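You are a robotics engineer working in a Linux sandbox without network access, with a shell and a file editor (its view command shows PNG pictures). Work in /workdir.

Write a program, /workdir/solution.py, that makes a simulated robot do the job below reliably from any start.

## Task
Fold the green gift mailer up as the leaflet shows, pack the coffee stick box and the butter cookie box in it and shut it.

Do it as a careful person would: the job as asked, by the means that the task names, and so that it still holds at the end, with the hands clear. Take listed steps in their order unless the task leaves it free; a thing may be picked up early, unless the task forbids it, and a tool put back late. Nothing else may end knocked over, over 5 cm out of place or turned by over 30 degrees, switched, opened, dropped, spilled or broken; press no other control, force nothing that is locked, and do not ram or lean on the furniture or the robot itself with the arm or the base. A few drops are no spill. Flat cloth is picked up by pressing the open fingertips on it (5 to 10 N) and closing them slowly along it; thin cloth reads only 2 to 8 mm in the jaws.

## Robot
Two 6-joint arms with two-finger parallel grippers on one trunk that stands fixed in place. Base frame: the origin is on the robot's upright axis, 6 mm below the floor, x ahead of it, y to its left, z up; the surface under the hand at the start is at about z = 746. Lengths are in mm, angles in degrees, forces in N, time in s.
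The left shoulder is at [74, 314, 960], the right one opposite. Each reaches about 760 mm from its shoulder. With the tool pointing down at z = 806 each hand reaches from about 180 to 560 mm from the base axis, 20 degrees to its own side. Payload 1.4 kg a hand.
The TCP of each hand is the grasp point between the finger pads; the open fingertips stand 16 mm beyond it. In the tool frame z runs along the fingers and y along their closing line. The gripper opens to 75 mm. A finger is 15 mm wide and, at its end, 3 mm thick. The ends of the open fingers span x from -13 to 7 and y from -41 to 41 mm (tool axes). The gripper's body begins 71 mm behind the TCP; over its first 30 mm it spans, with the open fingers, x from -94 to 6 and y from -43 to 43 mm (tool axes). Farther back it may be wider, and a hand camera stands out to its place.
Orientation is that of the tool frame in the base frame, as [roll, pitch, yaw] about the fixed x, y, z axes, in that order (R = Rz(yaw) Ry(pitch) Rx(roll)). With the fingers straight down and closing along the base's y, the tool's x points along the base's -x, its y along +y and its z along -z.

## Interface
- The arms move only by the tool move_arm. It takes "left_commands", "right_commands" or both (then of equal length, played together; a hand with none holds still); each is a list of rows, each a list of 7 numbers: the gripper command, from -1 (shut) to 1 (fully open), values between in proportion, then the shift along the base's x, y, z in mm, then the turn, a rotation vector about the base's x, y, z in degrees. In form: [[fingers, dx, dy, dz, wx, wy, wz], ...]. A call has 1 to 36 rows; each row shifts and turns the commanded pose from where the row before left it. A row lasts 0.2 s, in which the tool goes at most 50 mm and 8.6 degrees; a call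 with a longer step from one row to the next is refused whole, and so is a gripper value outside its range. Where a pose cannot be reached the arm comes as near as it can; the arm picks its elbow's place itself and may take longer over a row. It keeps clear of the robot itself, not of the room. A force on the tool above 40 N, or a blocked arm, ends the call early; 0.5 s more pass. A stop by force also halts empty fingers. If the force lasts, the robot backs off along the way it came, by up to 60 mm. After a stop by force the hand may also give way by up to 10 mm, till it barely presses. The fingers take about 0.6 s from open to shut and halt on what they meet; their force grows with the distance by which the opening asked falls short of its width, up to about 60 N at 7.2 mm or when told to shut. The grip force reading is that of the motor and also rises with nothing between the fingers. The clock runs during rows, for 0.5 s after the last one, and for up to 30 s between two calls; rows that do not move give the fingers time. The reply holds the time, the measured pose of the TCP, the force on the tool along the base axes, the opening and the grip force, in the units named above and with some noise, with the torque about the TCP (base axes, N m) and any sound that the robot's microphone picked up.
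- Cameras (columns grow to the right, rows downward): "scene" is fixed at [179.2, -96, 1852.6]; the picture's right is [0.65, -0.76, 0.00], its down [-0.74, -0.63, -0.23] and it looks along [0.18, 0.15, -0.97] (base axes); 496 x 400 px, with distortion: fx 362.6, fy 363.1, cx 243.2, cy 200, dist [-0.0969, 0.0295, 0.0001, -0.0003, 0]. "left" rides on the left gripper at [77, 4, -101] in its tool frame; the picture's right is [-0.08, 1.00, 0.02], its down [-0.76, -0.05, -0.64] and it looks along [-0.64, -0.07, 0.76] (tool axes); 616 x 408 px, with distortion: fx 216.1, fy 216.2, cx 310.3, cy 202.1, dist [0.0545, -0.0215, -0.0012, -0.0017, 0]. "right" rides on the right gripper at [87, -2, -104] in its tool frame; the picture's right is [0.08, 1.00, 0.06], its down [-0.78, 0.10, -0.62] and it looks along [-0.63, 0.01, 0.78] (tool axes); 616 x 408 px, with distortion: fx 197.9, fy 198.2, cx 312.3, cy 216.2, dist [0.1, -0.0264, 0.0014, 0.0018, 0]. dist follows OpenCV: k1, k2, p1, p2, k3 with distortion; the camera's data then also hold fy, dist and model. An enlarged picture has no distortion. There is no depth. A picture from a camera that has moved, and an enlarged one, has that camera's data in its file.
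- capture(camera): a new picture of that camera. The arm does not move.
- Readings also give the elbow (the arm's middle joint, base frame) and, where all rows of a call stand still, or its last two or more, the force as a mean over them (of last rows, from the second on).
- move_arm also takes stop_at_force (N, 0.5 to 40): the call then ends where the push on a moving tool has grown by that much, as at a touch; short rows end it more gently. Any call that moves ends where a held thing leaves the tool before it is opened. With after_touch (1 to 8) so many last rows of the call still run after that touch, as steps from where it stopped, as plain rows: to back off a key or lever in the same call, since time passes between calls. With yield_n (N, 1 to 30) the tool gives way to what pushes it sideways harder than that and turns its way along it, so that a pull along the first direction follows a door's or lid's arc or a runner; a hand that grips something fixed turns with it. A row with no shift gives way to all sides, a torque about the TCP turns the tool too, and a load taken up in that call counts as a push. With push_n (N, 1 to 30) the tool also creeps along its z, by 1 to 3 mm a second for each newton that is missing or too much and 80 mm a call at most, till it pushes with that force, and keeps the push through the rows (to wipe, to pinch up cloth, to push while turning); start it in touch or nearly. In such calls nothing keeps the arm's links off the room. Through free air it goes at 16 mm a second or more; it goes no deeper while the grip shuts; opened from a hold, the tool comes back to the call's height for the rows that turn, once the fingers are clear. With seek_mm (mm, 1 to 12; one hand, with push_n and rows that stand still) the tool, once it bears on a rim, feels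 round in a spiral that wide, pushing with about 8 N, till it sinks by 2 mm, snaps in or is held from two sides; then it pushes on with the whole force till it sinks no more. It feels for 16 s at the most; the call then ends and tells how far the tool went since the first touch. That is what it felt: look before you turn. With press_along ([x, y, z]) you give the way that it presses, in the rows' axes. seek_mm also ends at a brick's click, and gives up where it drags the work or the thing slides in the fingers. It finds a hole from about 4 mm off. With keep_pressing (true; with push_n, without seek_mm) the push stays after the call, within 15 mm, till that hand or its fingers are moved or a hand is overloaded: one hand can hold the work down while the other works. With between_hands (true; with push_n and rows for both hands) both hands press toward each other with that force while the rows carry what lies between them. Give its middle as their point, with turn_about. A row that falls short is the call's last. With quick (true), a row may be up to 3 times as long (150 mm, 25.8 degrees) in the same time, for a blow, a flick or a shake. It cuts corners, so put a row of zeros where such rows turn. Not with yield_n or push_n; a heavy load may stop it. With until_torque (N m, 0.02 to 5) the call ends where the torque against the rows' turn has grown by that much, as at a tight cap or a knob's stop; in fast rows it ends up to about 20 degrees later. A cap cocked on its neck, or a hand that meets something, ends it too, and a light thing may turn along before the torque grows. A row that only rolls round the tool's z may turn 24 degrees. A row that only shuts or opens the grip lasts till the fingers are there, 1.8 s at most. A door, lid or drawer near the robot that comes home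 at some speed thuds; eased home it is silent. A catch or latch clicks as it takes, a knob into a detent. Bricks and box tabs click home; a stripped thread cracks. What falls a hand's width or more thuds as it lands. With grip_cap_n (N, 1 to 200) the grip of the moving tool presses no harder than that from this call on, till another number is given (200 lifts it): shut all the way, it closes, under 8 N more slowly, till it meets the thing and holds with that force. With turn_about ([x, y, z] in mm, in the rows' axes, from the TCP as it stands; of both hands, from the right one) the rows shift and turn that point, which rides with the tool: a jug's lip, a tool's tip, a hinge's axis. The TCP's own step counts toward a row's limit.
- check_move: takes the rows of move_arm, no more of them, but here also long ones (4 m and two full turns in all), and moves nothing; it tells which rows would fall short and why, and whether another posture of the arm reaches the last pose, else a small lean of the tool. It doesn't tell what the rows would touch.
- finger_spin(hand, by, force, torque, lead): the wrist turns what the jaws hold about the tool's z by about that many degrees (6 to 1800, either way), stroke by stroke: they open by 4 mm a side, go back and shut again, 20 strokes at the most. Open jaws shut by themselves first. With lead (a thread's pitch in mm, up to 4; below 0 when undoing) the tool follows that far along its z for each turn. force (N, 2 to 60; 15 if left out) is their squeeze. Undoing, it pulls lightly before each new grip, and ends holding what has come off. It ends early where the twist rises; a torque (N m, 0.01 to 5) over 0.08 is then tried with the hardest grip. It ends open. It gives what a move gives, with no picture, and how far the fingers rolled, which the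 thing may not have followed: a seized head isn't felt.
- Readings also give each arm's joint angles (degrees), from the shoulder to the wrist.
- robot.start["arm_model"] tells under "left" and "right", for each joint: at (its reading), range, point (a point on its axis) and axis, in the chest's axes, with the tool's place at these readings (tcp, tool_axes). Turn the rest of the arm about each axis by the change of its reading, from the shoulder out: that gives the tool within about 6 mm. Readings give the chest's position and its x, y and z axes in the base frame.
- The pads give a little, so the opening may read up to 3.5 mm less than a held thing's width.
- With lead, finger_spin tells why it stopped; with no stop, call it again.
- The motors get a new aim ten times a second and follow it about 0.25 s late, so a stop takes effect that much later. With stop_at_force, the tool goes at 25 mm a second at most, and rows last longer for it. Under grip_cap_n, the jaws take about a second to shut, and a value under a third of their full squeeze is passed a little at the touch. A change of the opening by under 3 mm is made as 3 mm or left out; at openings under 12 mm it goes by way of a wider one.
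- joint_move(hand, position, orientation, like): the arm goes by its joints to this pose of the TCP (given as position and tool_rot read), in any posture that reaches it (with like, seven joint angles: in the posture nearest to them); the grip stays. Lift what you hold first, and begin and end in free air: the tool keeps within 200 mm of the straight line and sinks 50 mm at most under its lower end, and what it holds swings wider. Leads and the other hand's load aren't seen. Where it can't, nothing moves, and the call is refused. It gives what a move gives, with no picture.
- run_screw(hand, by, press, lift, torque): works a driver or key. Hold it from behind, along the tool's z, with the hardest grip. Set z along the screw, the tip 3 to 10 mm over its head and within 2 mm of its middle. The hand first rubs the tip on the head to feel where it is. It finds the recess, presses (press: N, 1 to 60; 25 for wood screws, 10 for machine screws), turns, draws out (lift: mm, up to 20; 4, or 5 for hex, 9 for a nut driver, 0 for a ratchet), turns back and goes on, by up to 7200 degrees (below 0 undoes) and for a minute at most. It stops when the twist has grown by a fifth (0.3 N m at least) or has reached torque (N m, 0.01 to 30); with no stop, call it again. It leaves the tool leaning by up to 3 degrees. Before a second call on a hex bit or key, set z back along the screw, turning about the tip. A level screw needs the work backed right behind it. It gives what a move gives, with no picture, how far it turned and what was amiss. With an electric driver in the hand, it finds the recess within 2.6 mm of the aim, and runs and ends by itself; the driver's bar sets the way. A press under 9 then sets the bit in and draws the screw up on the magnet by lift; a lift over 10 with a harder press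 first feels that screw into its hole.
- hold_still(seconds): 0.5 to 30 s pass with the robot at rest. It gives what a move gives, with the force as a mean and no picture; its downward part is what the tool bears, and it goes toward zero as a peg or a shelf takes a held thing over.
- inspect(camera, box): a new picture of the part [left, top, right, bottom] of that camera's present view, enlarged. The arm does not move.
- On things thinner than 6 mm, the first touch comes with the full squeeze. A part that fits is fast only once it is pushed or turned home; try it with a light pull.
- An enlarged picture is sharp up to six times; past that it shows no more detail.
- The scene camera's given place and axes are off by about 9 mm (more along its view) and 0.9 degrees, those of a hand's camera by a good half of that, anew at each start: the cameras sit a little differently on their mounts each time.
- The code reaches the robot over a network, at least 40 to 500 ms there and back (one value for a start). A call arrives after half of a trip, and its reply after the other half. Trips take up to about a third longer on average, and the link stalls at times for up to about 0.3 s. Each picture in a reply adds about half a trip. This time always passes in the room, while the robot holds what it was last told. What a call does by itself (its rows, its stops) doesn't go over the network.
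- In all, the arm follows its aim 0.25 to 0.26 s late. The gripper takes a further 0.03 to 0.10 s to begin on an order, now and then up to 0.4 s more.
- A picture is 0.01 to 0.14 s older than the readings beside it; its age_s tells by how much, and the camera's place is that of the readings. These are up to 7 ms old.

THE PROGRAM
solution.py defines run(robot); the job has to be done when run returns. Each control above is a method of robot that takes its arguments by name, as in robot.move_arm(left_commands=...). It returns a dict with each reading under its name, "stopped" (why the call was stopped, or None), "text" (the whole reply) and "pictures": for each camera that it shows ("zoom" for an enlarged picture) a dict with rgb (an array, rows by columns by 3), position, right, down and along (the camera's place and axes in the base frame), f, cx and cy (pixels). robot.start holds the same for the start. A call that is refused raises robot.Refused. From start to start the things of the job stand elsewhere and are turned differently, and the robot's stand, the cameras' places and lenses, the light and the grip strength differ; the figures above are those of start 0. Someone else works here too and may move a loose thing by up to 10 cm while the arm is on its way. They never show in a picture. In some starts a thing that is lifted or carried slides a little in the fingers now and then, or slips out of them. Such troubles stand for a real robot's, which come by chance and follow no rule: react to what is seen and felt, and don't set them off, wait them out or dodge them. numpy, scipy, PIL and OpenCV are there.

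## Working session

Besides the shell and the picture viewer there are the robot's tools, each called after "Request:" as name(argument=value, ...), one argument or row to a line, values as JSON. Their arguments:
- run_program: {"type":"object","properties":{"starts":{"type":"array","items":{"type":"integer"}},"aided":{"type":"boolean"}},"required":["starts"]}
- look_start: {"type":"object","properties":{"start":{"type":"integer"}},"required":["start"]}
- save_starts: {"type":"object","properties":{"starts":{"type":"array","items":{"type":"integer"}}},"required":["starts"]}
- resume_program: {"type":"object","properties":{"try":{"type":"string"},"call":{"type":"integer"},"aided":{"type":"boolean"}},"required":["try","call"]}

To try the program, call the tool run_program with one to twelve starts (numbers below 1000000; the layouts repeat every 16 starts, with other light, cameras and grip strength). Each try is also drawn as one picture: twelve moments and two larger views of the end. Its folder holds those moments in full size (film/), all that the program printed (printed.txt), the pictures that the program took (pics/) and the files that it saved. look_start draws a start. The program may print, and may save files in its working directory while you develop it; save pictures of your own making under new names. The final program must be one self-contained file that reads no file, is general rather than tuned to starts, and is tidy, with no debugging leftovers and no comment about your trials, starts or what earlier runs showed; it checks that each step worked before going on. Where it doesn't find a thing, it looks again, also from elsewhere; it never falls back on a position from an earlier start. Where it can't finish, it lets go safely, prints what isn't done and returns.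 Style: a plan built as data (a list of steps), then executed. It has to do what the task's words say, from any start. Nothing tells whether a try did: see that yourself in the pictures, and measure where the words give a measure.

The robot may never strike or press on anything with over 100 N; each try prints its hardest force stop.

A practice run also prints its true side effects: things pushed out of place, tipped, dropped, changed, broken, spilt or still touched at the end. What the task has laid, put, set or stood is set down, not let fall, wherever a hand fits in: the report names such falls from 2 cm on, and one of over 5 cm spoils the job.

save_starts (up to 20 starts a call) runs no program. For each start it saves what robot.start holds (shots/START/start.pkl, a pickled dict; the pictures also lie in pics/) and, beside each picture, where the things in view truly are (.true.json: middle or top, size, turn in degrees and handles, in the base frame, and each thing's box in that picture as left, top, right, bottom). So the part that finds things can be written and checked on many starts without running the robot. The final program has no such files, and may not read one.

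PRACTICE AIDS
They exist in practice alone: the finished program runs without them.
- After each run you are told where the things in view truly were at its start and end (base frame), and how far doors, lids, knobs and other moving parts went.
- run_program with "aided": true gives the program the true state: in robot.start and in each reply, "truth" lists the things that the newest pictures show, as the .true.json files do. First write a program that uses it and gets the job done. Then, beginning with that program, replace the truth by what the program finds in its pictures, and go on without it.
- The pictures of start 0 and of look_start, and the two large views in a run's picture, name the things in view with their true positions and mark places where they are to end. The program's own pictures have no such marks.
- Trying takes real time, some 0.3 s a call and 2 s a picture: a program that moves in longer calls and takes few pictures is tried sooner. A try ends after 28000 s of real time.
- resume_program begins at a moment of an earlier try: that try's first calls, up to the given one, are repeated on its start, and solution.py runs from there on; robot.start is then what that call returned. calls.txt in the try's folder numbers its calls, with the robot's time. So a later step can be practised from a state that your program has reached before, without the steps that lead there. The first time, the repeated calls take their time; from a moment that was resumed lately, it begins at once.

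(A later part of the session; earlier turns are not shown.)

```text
truly, parts that move: green gift mailer right front ear turns from 90 (shut) to 0 (open) degrees: -0 at the start, -0 to -0 on the way, -0 at the end; green gift mailer right inner wall turns from 90 (shut) to 0 (open) degrees: 0 at the start, 0 to 0 on the way, 0 at the end; green gift mailer right wall top turns from 90 (shut) to 0 (open) degrees: 0 at the start, 0 to 0 on the way, 0 at the end; green gift mailer right outer wall turns from 90 (shut) to 0 (open) degrees: -0 at the start, -0 to -0 on the way, -0 at the end; green gift mailer front wall turns from 90 (shut) to 0 (open) degrees: 0 at the start, 0 to 0 on the way, 0 at the end; green gift mailer right back ear turns from 90 (shut) to 0 (open) degrees: 0 at the start, 0 to 0 on the way, 0 at the end; green gift mailer back wall turns from 90 (shut) to 0 (open) degrees: -0 at the start, -0 to -0 on the way, -0 at the end; green gift mailer left front ear turns from 90 (shut) to 0 (open) degrees: -0 at the start, -0 to -0 on the way, -0 at the end

start 58: the program ran to its end; ended at 137 s after 99 calls; force stops 0; side effects: none; picture: runs/050_start58/film.png
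truly, at the start (base frame, mm): green gift mailer middle [347.0, -35.0, 750.0], turned -77.0 degrees; coffee stick box middle [418.0, 221.0, 758.0], turned 95.0 degrees; green gift mailer inside top [351.0, -34.0, 751.0], turned -77.0 degrees; butter cookie box middle [390.0, -391.0, 758.0], turned 34.0 degrees; green gift mailer right wall top middle [382.0, -186.0, 750.0], turned to 0.0 degrees (shut 90.0, open 0.0); green gift mailer right inner wall middle [389.0, -219.0, 750.0], turned to 0.0 degrees (shut 90.0, open 0.0); green gift mailer right outer wall middle [374.0, -152.0, 750.0], turned to -0.0 degrees (shut 90.0, open 0.0); green gift mailer right front ear middle [289.0, -159.0, 750.0], turned to -0.0 degrees (shut 90.0, open 0.0); green gift mailer left front ear middle [241.0, 53.0, 750.0], turned to -0.0 degrees (shut 90.0, open 0.0); green gift mailer left outer wall middle [321.0, 82.0, 750.0], turned to -0.0 degrees (shut 90.0, open 0.0); green gift mailer right back ear middle [453.0, -122.0, 750.0], turned to 0.0 degrees (shut 90.0, open 0.0); green gift mailer left wall top middle [313.0, 116.0, 750.0], turned to 0.0 degrees (shut 90.0, open 0.0); green gift mailer front wall middle [264.0, -54.0, 750.0], turned to 0.0 degrees (shut 90.0, open 0.0); green gift mailer left inner wall middle [306.0, 150.0, 750.0], turned to 0.0 degrees (shut 90.0, open 0.0); green gift mailer left back ear middle [405.0, 90.0, 750.0], turned to 0.0 degrees (shut 90.0, open 0.0); green gift mailer back wall middle [431.0, -16.0, 750.0], turned to -0.0 degrees (shut 90.0, open 0.0)
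truly, at the end (base frame, mm): green gift mailer middle [347.0, -35.0, 750.0], turned -77.0 degrees; coffee stick box middle [418.0, 221.0, 758.0], turned 95.0 degrees; green gift mailer inside top [351.0, -34.0, 751.0], turned -77.0 degrees; butter cookie box middle [390.0, -391.0, 758.0], turned 34.0 degrees; green station plug middle [513.0, 373.0, 753.0], turned 94.0 degrees; blue station plug middle [573.0, 472.0, 753.0], turned -152.0 degrees; red station plug middle [476.0, -535.0, 753.0], turned 87.0 degrees; yellow station plug middle [475.0, -570.0, 753.0], turned 87.0 degrees; purple station plug middle [473.0, -605.0, 753.0], turned 87.0 degrees; green gift mailer right inner wall middle [389.0, -219.0, 750.0], turned to 0.0 degrees (shut 90.0, open 0.0); green station lead middle [722.0, 366.0, 751.0]; blue station lead middle [727.0, 368.0, 753.0]; green gift mailer right wall top middle [382.0, -186.0, 750.0], turned to 0.0 degrees (shut 90.0, open 0.0); green gift mailer right front ear middle [289.0, -159.0, 750.0], turned to -0.0 degrees (shut 90.0, open 0.0); green gift mailer right outer wall middle [374.0, -152.0, 750.0], turned to -0.0 degrees (shut 90.0, open 0.0); green gift mailer left inner wall middle [306.0, 150.0, 750.0], turned to 0.0 degrees (shut 90.0, open 0.0)
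truly, parts that move: green gift mailer right wall top turns from 90 (shut) to 0 (open) degrees: 0 at the start, 0 to 0 on the way, 0 at the end; green gift mailer right inner wall turns from 90 (shut) to 0 (open) degrees: 0 at the start, 0 to 0 on the way, 0 at the end; green gift mailer right outer wall turns from 90 (shut) to 0 (open) degrees: -0 at the start, -0 to -0 on the way, -0 at the end; green gift mailer right front ear turns from 90 (shut) to 0 (open) degrees: -0 at the start, -0 to -0 on the way, -0 at the end; green gift mailer left front ear turns from 90 (shut) to 0 (open) degrees: -0 at the start, -0 to -0 on the way, -0 at the end; green gift mailer left outer wall turns from 90 (shut) to 0 (open) degrees: -0 at the start, -0 to -0 on the way, -0 at the end; green gift mailer right back ear turns from 90 (shut) to 0 (open) degrees: 0 at the start, 0 to 0 on the way, 0 at the end; green gift mailer left wall top turns from 90 (shut) to 0 (open) degrees: 0 at the start, 0 to 0 on the way, 0 at the end

start 59: the program ran to its end; ended at 1463 s after 896 calls; force stops 0; side effects: none; picture: runs/050_start59/film.png
truly, at the start (base frame, mm): green gift mailer middle [467.0, 121.0, 732.0], turned -53.0 degrees; coffee stick box middle [461.0, 444.0, 740.0], turned 5.0 degrees; green gift mailer inside top [470.0, 123.0, 734.0], turned -53.0 degrees; butter cookie box middle [624.0, -179.0, 740.0], turned 99.0 degrees; green gift mailer left inner wall middle [354.0, 272.0, 732.0], turned to 0.0 degrees (shut 90.0, open 0.0); green gift mailer left wall top middle [374.0, 245.0, 732.0], turned to 0.0 degrees (shut 90.0, open 0.0); blue station plug middle [534.0, 612.0, 736.0], turned -82.0 degrees; green gift mailer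 left outer wall middle [395.0, 217.0, 732.0], turned to -0.0 degrees (shut 90.0, open 0.0); green gift mailer left back ear middle [469.0, 258.0, 732.0], turned to 0.0 degrees (shut 90.0, open 0.0)
truly, at the end (base frame, mm): green gift mailer middle [427.0, 14.0, 732.0], turned -87.0 degrees; blue station plug middle [534.0, 612.0, 736.0], turned -82.0 degrees; green station plug middle [585.0, 536.0, 736.0], turned 158.0 degrees; green gift mailer left wall top middle [422.0, 99.0, 796.0], turned to 83.0 degrees (shut 90.0, open 0.0); green gift mailer left outer wall middle [422.0, 102.0, 764.0], turned to 89.6 degrees (shut 90.0, open 0.0); green gift mailer left inner wall middle [422.0, 95.0, 765.0], turned to 96.3 degrees (shut 90.0, open 0.0); green gift mailer left lid wing middle [422.0, 88.0, 774.0], turned to 95.5 degrees (shut 90.0, open 0.0)
truly, parts that move: green gift mailer left inner wall turns from 90 (shut) to 0 (open) degrees: 0 at the start, 0 to 109.6 on the way, 96.3 at the end; green gift mailer left wall top turns from 90 (shut) to 0 (open) degrees: 0 at the start, -0.1 to 99.1 on the way, 83 at the end; green gift mailer left outer wall turns from 90 (shut) to 0 (open) degrees: -0 at the start, -0.1 to 90.5 on the way, 89.6 at the end; green gift mailer left back ear turns from 90 (shut) to 0 (open) degrees: 0 at the start, 0 to 172 on the way, 89.5 at the end; green gift mailer left lid wing turns from 90 (shut) to 0 (open) degrees: 0 at the start, -2.6 to 166.3 on the way, 95.5 at the end; green gift mailer lid turns from 90 (shut) to 0 (open) degrees: -0 at the start, -2.1 to 86.4 on the way, 86.4 at the end; green gift mailer left front ear turns from 90 (shut) to 0 (open) degrees: -0 at the start, -70.7 to 157.5 on the way,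 89.5 at the end; green gift mailer back wall turns from 90 (shut) to 0 (open) degrees: -0 at the start, -0 to 91.2 on the way, 91.1 at the end

start 61: the program ran to its end; ended at 135 s after 114 calls; force stops 0; side effects: none; picture: runs/050_start61/film.png
truly, at the start (base frame, mm): green gift mailer middle [454.0, 33.0, 734.0], turned -111.0 degrees; coffee stick box middle [515.0, 337.0, 742.0], turned -44.0 degrees; green gift mailer inside top [457.0, 32.0, 735.0], turned -111.0 degrees; butter cookie box middle [521.0, -323.0, 742.0], turned -14.0 degrees; red station plug middle [605.0, -475.0, 738.0], turned 89.0 degrees; yellow station plug middle [604.0, -510.0, 738.0], turned 89.0 degrees; green gift mailer right inner wall middle [387.0, -144.0, 734.0], turned to 0.0 degrees (shut 90.0, open 0.0); green gift mailer left front ear middle [414.0, 165.0, 734.0], turned to -0.0 degrees (shut 90.0, open 0.0); purple station plug middle [603.0, -545.0, 738.0], turned 89.0 degrees
truly, at the end (base frame, mm): green gift mailer middle [454.0, 33.0, 734.0], turned -111.0 degrees; coffee stick box middle [515.0, 337.0, 742.0], turned -44.0 degrees; green gift mailer inside top [457.0, 32.0, 735.0], turned -111.0 degrees; butter cookie box middle [521.0, -323.0, 742.0], turned -14.0 degrees; green gift mailer left front ear middle [414.0, 165.0, 734.0], turned to -0.0 degrees (shut 90.0, open 0.0); red station plug middle [605.0, -475.0, 738.0], turned 89.0 degrees; yellow station plug middle [604.0, -510.0, 738.0], turned 89.0 degrees; green gift mailer right inner wall middle [387.0, -144.0, 734.0], turned to 0.0 degrees (shut 90.0, open 0.0); purple station plug middle [603.0, -545.0, 738.0], turned 89.0 degrees; green gift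 mailer left inner wall middle [521.0, 210.0, 734.0], turned to 0.0 degrees (shut 90.0, open 0.0)
truly, parts that move: green gift mailer right inner wall turns from 90 (shut) to 0 (open) degrees: 0 at the start, 0 to 0 on the way, 0 at the end; green gift mailer left front ear turns from 90 (shut) to 0 (open) degrees: -0 at the start, -0 to -0 on the way, -0 at the end; green gift mailer left inner wall turns from 90 (shut) to 0 (open) degrees: 0 at the start, 0 to 0 on the way, 0 at the end; green gift mailer left wall top turns from 90 (shut) to 0 (open) degrees: 0 at the start, 0 to 0 on the way, 0 at the end; green gift mailer left outer wall turns from 90 (shut) to 0 (open) degrees: -0 at the start, -0 to -0 on the way, -0 at the end; green gift mailer left back ear turns from 90 (shut) to 0 (open) degrees: 0 at the start, 0 to 0 on the way, 0 at the end; green gift mailer front wall turns from 90 (shut) to 0 (open) degrees: 0 at the start, 0 to 0 on the way, 0 at the end; green gift mailer left lid wing turns from 90 (shut) to 0 (open) degrees: 0 at the start, 0 to 0 on the way, 0 at the end

start 62: the program ran to its end; ended at 1175 s after 688 calls; force stops 0; side effects: none; picture: runs/050_start62/film.png
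truly, at the start (base frame, mm): green gift mailer middle [403.0, 41.0, 750.0], turned -70.0 degrees; coffee stick box middle [471.0, 357.0, 758.0], turned -102.0 degrees; green gift mailer inside top [407.0, 42.0, 752.0], turned -70.0 degrees; butter cookie box middle [540.0, -222.0, 758.0], turned -85.0 degrees; green gift mailer left wall top middle [349.0, 186.0, 750.0], turned to 0.0 degrees (shut 90.0, open 0.0); green gift mailer left outer wall middle [361.0, 153.0, 750.0], turned to -0.0 degrees (shut 90.0, open 0.0); green gift mailer left inner wall middle [337.0, 218.0, 750.0], turned to 0.0 degrees (shut 90.0, open 0.0); green gift mailer left back ear middle [444.0, 172.0, 750.0], turned to 0.0 degrees (shut 90.0, open 0.0); green gift mailer left front ear middle [286.0, 113.0, 750.0], turned to -0.0 degrees (shut 90.0, open 0.0); green gift mailer back wall middle [483.0, 70.0, 750.0], turned to -0.0 degrees (shut 90.0, open 0.0); green gift mailer left lid wing middle [527.0, 194.0, 750.0], turned to 0.0 degrees (shut 90.0, open 0.0); green gift mailer front wall middle [323.0, 11.0, 750.0], turned to 0.0 degrees (shut 90.0, open 0.0); green gift mailer lid middle [562.0, 100.0, 750.0], turned to -0.0 degrees (shut 90.0, open 0.0); green gift mailer right outer wall middle [445.0, -72.0, 750.0], turned to -0.0 degrees (shut 90.0, open 0.0); green gift mailer right back ear middle [520.0, -32.0, 750.0], turned to 0.0 degrees (shut 90.0, open 0.0); green gift mailer right front ear middle [362.0, -91.0, 750.0], turned to -0.0 degrees (shut 90.0, open 0.0)
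truly, at the end (base frame, mm): green gift mailer middle [438.0, -80.0, 788.0], turned -81.0 degrees; coffee stick box middle [471.0, 357.0, 758.0], turned -102.0 degrees; green gift mailer inside top [442.0, -80.0, 786.0], turned -81.0 degrees; butter cookie box middle [397.0, -336.0, 758.0], turned 0.0 degrees; green gift mailer left wall top middle [450.0, 55.0, 822.0], turned to 65.7 degrees (shut 90.0, open 0.0); green gift mailer left outer wall middle [436.0, 32.0, 803.0], turned to 44.5 degrees (shut 90.0, open 0.0); green gift mailer left inner wall middle [474.0, 46.0, 845.0], turned to 1.3 degrees (shut 90.0, open 0.0); green gift mailer left back ear middle [494.0, 10.0, 773.0], turned to 101.6 degrees (shut 90.0, open 0.0); green gift mailer left front ear middle [423.0, 6.0, 831.0], turned to 84.3 degrees (shut 90.0, open 0.0); green gift mailer left lid wing middle [575.0, 43.0, 750.0], turned to 0.5 degrees (shut 90.0, open 0.0); green gift mailer back wall middle [508.0, -69.0, 750.0], turned to 43.8 degrees (shut 90.0, open 0.0); green gift mailer front wall middle [420.0, -83.0, 848.0], turned to 88.1 degrees (shut 90.0, open 0.0); green gift mailer lid middle [591.0, -56.0, 750.0], turned to -0.0 degrees (shut 90.0, open 0.0); green gift mailer right back ear middle [520.0, -157.0, 774.0], turned to 82.4 degrees (shut 90.0, open 0.0); green gift mailer right front ear middle [450.0, -164.0, 832.0], turned to 91.7 degrees (shut 90.0, open 0.0); green gift mailer tuck flap middle [670.0, -44.0, 751.0], turned to 0.8 degrees (shut 90.0, open 0.0)
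truly, parts that move: green gift mailer left wall top turns from 90 (shut) to 0 (open) degrees: 0 at the start, -0.1 to 111.8 on the way, 65.7 at the end; green gift mailer left outer wall turns from 90 (shut) to 0 (open) degrees: -0 at the start, -0.1 to 90.7 on the way, 44.5 at the end; green gift mailer left inner wall turns from 90 (shut) to 0 (open) degrees: 0 at the start, 0 to 12.5 on the way, 1.3 at the end; green gift mailer left back ear turns from 90 (shut) to 0 (open) degrees: 0 at the start, 0 to 172 on the way, 101.6 at the end; green gift mailer left front ear turns from 90 (shut) to 0 (open) degrees: -0 at the start, -68.8 to 156.8 on the way, 84.3 at the end; green gift mailer back wall turns from 90 (shut) to 0 (open) degrees: -0 at the start, -0 to 88.9 on the way, 43.8 at the end; green gift mailer left lid wing turns from 90 (shut) to 0 (open) degrees: 0 at the start, -3.2 to 0.5 on the way, 0.5 at the end; green gift mailer front wall turns from 90 (shut) to 0 (open) degrees: 0 at the start, 0 to 158.3 on the way, 88.1 at the end

start 63: the program ran to its end; ended at 126 s after 108 calls; force stops 0; side effects: none; picture: runs/050_start63/film.png
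truly, at the start (base frame, mm): green gift mailer middle [372.0, 36.0, 750.0], turned -97.0 degrees; coffee stick box middle [484.0, 309.0, 758.0], turned -63.0 degrees; green gift mailer inside top [376.0, 35.0, 752.0], turned -97.0 degrees; butter cookie box middle [377.0, -385.0, 758.0], turned -45.0 degrees; green gift mailer right inner wall middle [349.0, -152.0, 750.0], turned to 0.0 degrees (shut 90.0, open 0.0); green gift mailer right wall top middle [353.0, -118.0, 750.0], turned to 0.0 degrees (shut 90.0, open 0.0); green gift mailer right outer wall middle [357.0, -83.0, 750.0], turned to -0.0 degrees (shut 90.0, open 0.0); green gift mailer right front ear middle [275.0, -62.0, 750.0], turned to -0.0 degrees (shut 90.0, open 0.0); green gift mailer right back ear middle [442.0, -83.0, 750.0], turned to 0.0 degrees (shut 90.0, open 0.0); green gift mailer front wall middle [287.0, 46.0, 750.0], turned to 0.0 degrees (shut 90.0, open 0.0); green gift mailer back wall middle [457.0, 25.0, 750.0], turned to -0.0 degrees (shut 90.0, open 0.0); green gift mailer right lid wing middle [528.0, -84.0, 750.0], turned to 0.0 degrees (shut 90.0, open 0.0); green gift mailer lid middle [540.0, 15.0, 750.0], turned to -0.0 degrees (shut 90.0, open 0.0); green gift mailer left front ear middle [302.0, 154.0, 750.0], turned to -0.0 degrees (shut 90.0, open 0.0); green gift mailer left outer wall middle [386.0, 155.0, 750.0], turned to -0.0 degrees (shut 90.0, open 0.0); green gift mailer left inner wall middle [395.0, 223.0, 750.0], turned to 0.0 degrees (shut 90.0, open 0.0)
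truly, at the end (base frame, mm): green gift mailer middle [372.0, 36.0, 750.0], turned -97.0 degrees; coffee stick box middle [484.0, 309.0, 758.0], turned -63.0 degrees; green gift mailer inside top [376.0, 35.0, 752.0], turned -97.0 degrees; butter cookie box middle [377.0, -385.0, 758.0], turned -45.0 degrees; red station plug middle [383.0, -509.0, 754.0], turned 80.0 degrees; yellow station plug middle [377.0, -543.0, 754.0], turned 80.0 degrees; purple station plug middle [370.0, -578.0, 754.0], turned 80.0 degrees; green gift mailer left inner wall middle [395.0, 223.0, 750.0], turned to 0.0 degrees (shut 90.0, open 0.0); green station plug middle [542.0, 410.0, 755.0], turned -99.0 degrees; green gift mailer left wall top middle [391.0, 189.0, 750.0], turned to 0.0 degrees (shut 90.0, open 0.0); green gift mailer left front ear middle [302.0, 154.0, 750.0], turned to -0.0 degrees (shut 90.0, open 0.0); green gift mailer right inner wall middle [349.0, -152.0, 750.0], turned to 0.0 degrees (shut 90.0, open 0.0); green gift mailer left outer wall middle [386.0, 155.0, 750.0], turned to -0.0 degrees (shut 90.0, open 0.0); blue station plug middle [608.0, 444.0, 755.0], turned -134.0 degrees; green gift mailer right wall top middle [353.0, -118.0, 750.0], turned to 0.0 degrees (shut 90.0, open 0.0)
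truly, parts that move: green gift mailer right inner wall turns from 90 (shut) to 0 (open) degrees: 0 at the start, 0 to 0 on the way, 0 at the end; green gift mailer right wall top turns from 90 (shut) to 0 (open) degrees: 0 at the start, 0 to 0 on the way, 0 at the end; green gift mailer right outer wall turns from 90 (shut) to 0 (open) degrees: -0 at the start, -0 to -0 on the way, -0 at the end; green gift mailer right front ear turns from 90 (shut) to 0 (open) degrees: -0 at the start, -0 to -0 on the way, -0 at the end; green gift mailer right back ear turns from 90 (shut) to 0 (open) degrees: 0 at the start, 0 to 0 on the way, 0 at the end; green gift mailer front wall turns from 90 (shut) to 0 (open) degrees: 0 at the start, 0 to 0 on the way, 0 at the end; green gift mailer back wall turns from 90 (shut) to 0 (open) degrees: -0 at the start, -0 to -0 on the way, -0 at the end; green gift mailer right lid wing turns from 90 (shut) to 0 (open) degrees: 0 at the start, 0 to 0 on the way, 0 at the end
```

```bash
cd /workdir && ls && ls runs | tail -30 && wc -l dev/*.py && cat o.sh mk.sh
```

```text
__pycache__
bak
dev
dr.sh
last.sh
mk.sh
mont.py
o.sh
pics
runs
shots
show_truth.py
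solution.py
start0
v.py
039_start15
040_start15
041_start15
042_start15
043_start15
044_start15
045_start15
048_start0
048_start2
048_start7
048_start9
049_start0
049_start11
049_start12
049_start2
049_start3
049_start34
049_start4
049_start9
050_start49
050_start52
050_start53
050_start54
050_start55
050_start56
050_start58
050_start59
050_start61
050_start62
050_start63
   300 dev/arms.py
   129 dev/base.py
   322 dev/calib.py
   118 dev/devtools.py
   119 dev/dry.py
     7 dev/ed.py
   389 dev/fold.py
    24 dev/lg.py
    11 dev/off.py
   420 dev/plan.py
   389 dev/vision.py
    26 dev/vt.py
  2254 total
#!/bin/bash
# o.sh RUN_start [grep -v pattern] [from-line pattern]
cd /workdir; sed -E 's/  +/ /g; s/\[ /[/g; s/ \]/]/g' runs/$1/out.txt | sed -n "/${3:-.}/,\$p" | grep -Ev "${2:-^$}" | cut -c1-200
#!/bin/bash
# mk.sh 'extra python' [checkpoint.pkl ...]
cd /workdir
X="$1"; shift
{ for f in $(cat dev/ORDER); do cat dev/$f.py; done; cat dev/devtools.py; echo "CKS=["; for c in "$@"; do echo "'$(base64 -w0 $c)',"; done; echo "]"; echo -e "$X"; } > solution.py
python3 -m py_compile solution.py
```

```bash
cd /workdir && for s in 56 58 61 63; do echo "=== $s"; ./o.sh 050_start$s | tail -40 | cut -c1-220; done
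```

```text
=== 56
[1] STEP 0 find the left fingertips in their camera try 1 time 1.2 real 1
[28] EYE left [-3.9 -2.8 -2.7] 0.03 (350, 550) 75.0 [(6, 0.1), (3, 0.0)]
[29] STEP 1 find the right fingertips in their camera try 1 time 32.8 real 24
[38] EYE right [1.3 -0.5 -0.2] 0.05 (370, 400) 75.0 [(3, 0.0), (3, 0.0)]
[39] STEP 2 find the blank try 1 time 45.4 real 33
[42] blank scene 0.91 [477.3 103.9 744.] 0.47
[43] STEP 3 get to know the left arm try 1 time 49.6 real 36
[46] cal left 0.82 [3.2 -20.2 3.7 0. 2.4 -0.1]
[49] cal left 0.9 [4. 4.1 -1.1 1.8 0.4 -0.9]
[52] cal left 0.86 [-1.4 -2.1 3.7 -0.1 -0.3 -0.3]
[55] cal left 0.83 [2.4 -3.1 0.5 0.4 -0.5 0.2]
[58] cal left 0.87 [-1. 1.6 0.7 0.1 -0.3 0.1]
[58] misfits [1.7 1.4 2. 2.4 1.3]
[61] blank scene 0.9 [477.3 104.3 744.] 0.49
[62] STEP 4 get to know the right arm try 1 time 83.4 real 65
[65] cal right 0.89 [1.8 -21.6 8.8 0.5 -0.5 1.9]
[68] cal right 0.89 [2.1 -0.3 -6.5 -0.2 0.4 -0.8]
[71] cal right 0.87 [0.5 -1.4 -0.8 -0.4 -0.1 0.1]
[74] cal right 0.96 [1.8 1.4 4.7 0.5 -0.1 0.2]
[77] cal right 0.83 [-2.8 -1.2 2. -0. 0.1 0.1]
[77] misfits [1.2 1. 0.8 1.1 0.7]
[80] blank scene 0.9 [477.3 104. 744.] 0.47
[81] STEP 5 survey the table try 1 time 119.5 real 94
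[91] box coffee stick box [465.5 370.5 752.] 138.6 0.5 0.02
[91] box coffee stick box [918.5 -722. 752.] 96.6 0.42 -0.15
[91] box coffee stick box [100.1 577.9 752.] 104.8 0.41 0.0
[92] STEP 5 survey the table try 2 time 132.1 real 106
[102] box coffee stick box [459.9 368.8 752.] 132.8 0.5 0.05
[102] box coffee stick box [92.9 565.7 752.] 93.2 0.43 0.0
[102] box coffee stick box [925.5 761.4 752.] -0.0 0.43 -0.13
[103] STEP 5 survey the table try 3 time 146.3 real 119
[113] box coffee stick box [460.4 368.3 752.] 132.6 0.5 0.06
[113] box coffee stick box [88.9 566.7 752.] 92.4 0.44 0.0
[113] box coffee stick box [928.8 -735.9 752.] 97.8 0.42 -0.19
[114] Not done: survey the table; get the coffee box out of the way; get the
[114] END real 132
=== 58
[1] STEP 0 find the left fingertips in their camera try 1 time 1.1 real 1
[10] EYE left [-6.5 -4.1 9.2] 0.08 (370, 400) 75.0 [(3, 0.0), (3, 0.0)]
[11] STEP 1 find the right fingertips in their camera try 1 time 13.2 real 10
[23] EYE right [0.7 -5.4 -4.4] 0.03 (420, 340) 75.0 [(4, 0.0), (3, 0.0)]
[24] STEP 2 find the blank try 1 time 27.1 real 21
[27] blank scene 0.93 [316.3 -29. 744.] 13.52
[28] STEP 3 get to know the left arm try 1 time 31.4 real 26
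[31] cal left 0.9 [-30.3 8.3 -7.8 0.4 0.2 1.1]
[34] cal left 0.81 [-1.9 2.3 0.7 0.7 -0.4 0.3]
[37] cal left 0.93 [-0.6 -0.5 -0.9 0.3 -0.5 -0.2]
[40] cal left 0.89 [0.3 1.9 0.5 0.4 0.2 0.4]
[43] cal left 0.94 [-1.7 1.4 -1.4 0. 0.5 0.]
[43] misfits [1.4 1. 1.7 2. 1.4]
[46] blank scene 0.94 [316.6 -29.1 744.] 13.46
[47] STEP 4 get to know the right arm try 1 time 64.6 real 53
[50] cal right 0.85 [-26.4 3. -5.3 -1.9 0.7 0.7]
[53] cal right 0.87 [-2.6 -0.2 -0.5 0.3 0.8 -0.2]
[56] cal right 0.85 [-0.6 0.1 0.3 0.2 -0. -0.]
[59] cal right 0.85 [-0.6 1.5 -0.7 -0.2 0.3 0.1]
[62] cal right 0.91 [-3. -1.5 -0.4 -0.2 0.1 0.]
[62] misfits [1.1 1.2 1.1 0.6 0.8]
[65] blank scene 0.88 [316.1 -28.8 744.] 13.53
[66] STEP 5 survey the table try 1 time 95.7 real 78
[76] box coffee stick box [692.4 62.6 752.] 20.4 0.49 0.05
[76] box coffee stick box [927.7 700. 752.] 89.2 0.4 -0.19
[76] box coffee stick box [488.7 661. 752.] 31.6 0.38 -0.05
[77] STEP 5 survey the table try 2 time 107.7 real 88
[87] box coffee stick box [691.2 64.3 752.] 22.4 0.49 0.07
[87] box coffee stick box [476.1 672.6 752.] 5.8 0.42 0.06
[87] box coffee stick box [937.2 696.8 752.] 101.4 0.4 -0.13
[88] STEP 5 survey the table try 3 time 121.6 real 101
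[98] box coffee stick box [696.5 70.8 752.] 27.0 0.5 -0.3
[98] box coffee stick box [928.8 700.8 752.] 81.0 0.4 -0.24
[98] box coffee stick box [475. 674.1 752.] 2.6 0.38 0.11
[99] Not done: survey the table; get the coffee box out of the way; get the
[99] END real 114
=== 61
[1] STEP 0 find the left fingertips in their camera try 1 time 1.1 real 1
[25] EYE left [-3. 3.9 0.9] 0.39 (420, 550) 75.1 [(7, 0.1), (3, 0.0)]
[26] STEP 1 find the right fingertips in their camera try 1 time 24.4 real 20
[38] EYE right [3.1 -3.8 0.5] 0.11 (420, 340) 75.1 [(3, 0.0), (4, 0.0)]
[39] STEP 2 find the blank try 1 time 36.0 real 30
[42] blank scene 0.92 [461. 29.9 744.] -20.55
[43] STEP 3 get to know the left arm try 1 time 39.6 real 33
[46] cal left 0.9 [8. -3.4 10.5 -0.9 -1.6 -2.4]
[49] cal left 0.89 [8.4 5. -4.8 2.2 1.5 0.2]
[52] cal left 0.86 [-3.6 1.6 -1.8 -0.6 -0. 0.4]
[55] cal left 0.86 [-0. 0.5 -1.4 0.2 0.4 -0.3]
[58] cal left 0.75 [-3.5 0.9 0.8 -0.2 -0. -0.3]
[58] misfits [1.1 1.7 2. 2.3 1.4]
[61] blank scene 0.92 [461.2 29.9 744.] -20.55
[62] STEP 4 get to know the right arm try 1 time 70.8 real 58
[65] cal right 0.83 [1.2 5. 19.9 3.9 -2.7 -0.3]
[68] cal right 0.74 [5.1 0.2 -10.3 -0.2 -0.3 0.2]
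[71] cal right 0.91 [5.9 -1.3 -3.9 -0.2 1.4 -0.2]
[74] cal right 0.84 [-4.5 0.4 -0.2 -0.4 0. -0.2]
[77] cal right 0.84 [-1.5 0.6 -0.4 -0. 0.8 0.7]
[77] misfits [1.6 1.9 3.1 3. 1.2]
[80] blank scene 0.91 [461.2 29.8 744.] -20.54
[81] STEP 5 survey the table try 1 time 100.8 real 83
[91] box coffee stick box [511.8 318.2 752.] 156.4 0.56 0.03
[91] box coffee stick box [813.3 95.7 752.] 104.8 0.55 -0.17
[91] box coffee stick box [140. -359.5 752.] 91.4 0.51 0.0
[92] STEP 5 survey the table try 2 time 110.8 real 93
[102] box coffee stick box [815.3 96.2 752.] 103.4 0.57 -0.19
[102] box coffee stick box [509.8 320.3 752.] 136.0 0.55 -0.36
[102] box coffee stick box [139. -361. 752.] 89.8 0.51 -0.04
[103] STEP 5 survey the table try 3 time 122.4 real 103
[113] box coffee stick box [512.8 318.2 752.] 156.2 0.56 -0.04
[113] box coffee stick box [814. 95.4 752.] 105.0 0.55 -0.15
[113] box coffee stick box [140. -373. 752.] 91.2 0.51 0.0
[114] Not done: survey the table; get the coffee box out of the way; get the
[114] END real 115
=== 63
[1] STEP 0 find the left fingertips in their camera try 1 time 1.1 real 1
[22] EYE left [-6.3 3.7 11.6] 0.15 (330, 470) 74.9 [(6, 0.0), (3, 0.0)]
[23] STEP 1 find the right fingertips in their camera try 1 time 21.0 real 17
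[32] EYE right [-1.6 -10.6 2.4] 0.19 (370, 400) 74.9 [(3, 0.0), (3, 0.0)]
[33] STEP 2 find the blank try 1 time 31.1 real 25
[36] blank scene 0.92 [367.3 38.4 744.] -7.79
[37] STEP 3 get to know the left arm try 1 time 34.3 real 28
[40] cal left 0.87 [1.6 4.4 -3.6 -1. 1. -2.8]
[43] cal left 0.87 [0.5 8.2 -5.1 2.1 1. 0.]
[46] cal left 0.92 [0.9 -1.5 -1. 0.1 -0.4 0.]
[49] cal left 0.9 [-0.9 -0.5 1.3 0.9 -0.1 0.2]
[52] cal left 0.87 [-0.7 1.1 -1.2 0.1 0.3 -0.1]
[52] misfits [1.1 1.2 1.5 1.1 1.]
[55] blank scene 0.92 [367.4 38.5 744.] -7.79
[56] STEP 4 get to know the right arm try 1 time 63.3 real 53
[59] cal right 0.88 [-9.8 7.5 -2. 1.3 -2.1 -1.1]
[62] cal right 0.85 [-1.4 -3.1 -0.7 0.1 -0.1 -0.]
[65] cal right 0.84 [0.5 1.4 -2.7 0.4 -0.6 -0.3]
[68] cal right 0.86 [0.5 -0.8 -0.8 -0.2 0.3 -0.3]
[71] cal right 0.9 [-2.2 -1. -2.2 -0.6 -0.3 0.]
[71] misfits [1.8 1.9 1.5 1. 1.4]
[74] blank scene 0.92 [367.5 38.5 744.] -7.78
[75] STEP 5 survey the table try 1 time 91.9 real 76
[85] box coffee stick box [473. 299.8 752.] 135.0 0.46 -0.19
[85] box coffee stick box [617.3 699.9 752.] 48.2 0.42 -0.15
[85] box coffee stick box [877.1 -299. 752.] 16.4 0.41 -0.09
[86] STEP 5 survey the table try 2 time 101.7 real 86
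[96] box coffee stick box [471.7 298.6 752.] 133.8 0.46 -0.16
[96] box coffee stick box [876.1 -299. 752.] 17.6 0.42 -0.04
[96] box coffee stick box [622.6 688.2 752.] 38.0 0.41 -0.07
[97] STEP 5 survey the table try 3 time 113.2 real 96
[107] box coffee stick box [471. 298.8 752.] 135.2 0.47 -0.13
[107] box coffee stick box [882.9 -297.4 752.] 14.8 0.42 -0.09
[107] box coffee stick box [700.8 49.5 752.] 96.8 0.4 -0.2
[108] Not done: survey the table; get the coffee box out of the way; get the
[108] END real 108
```

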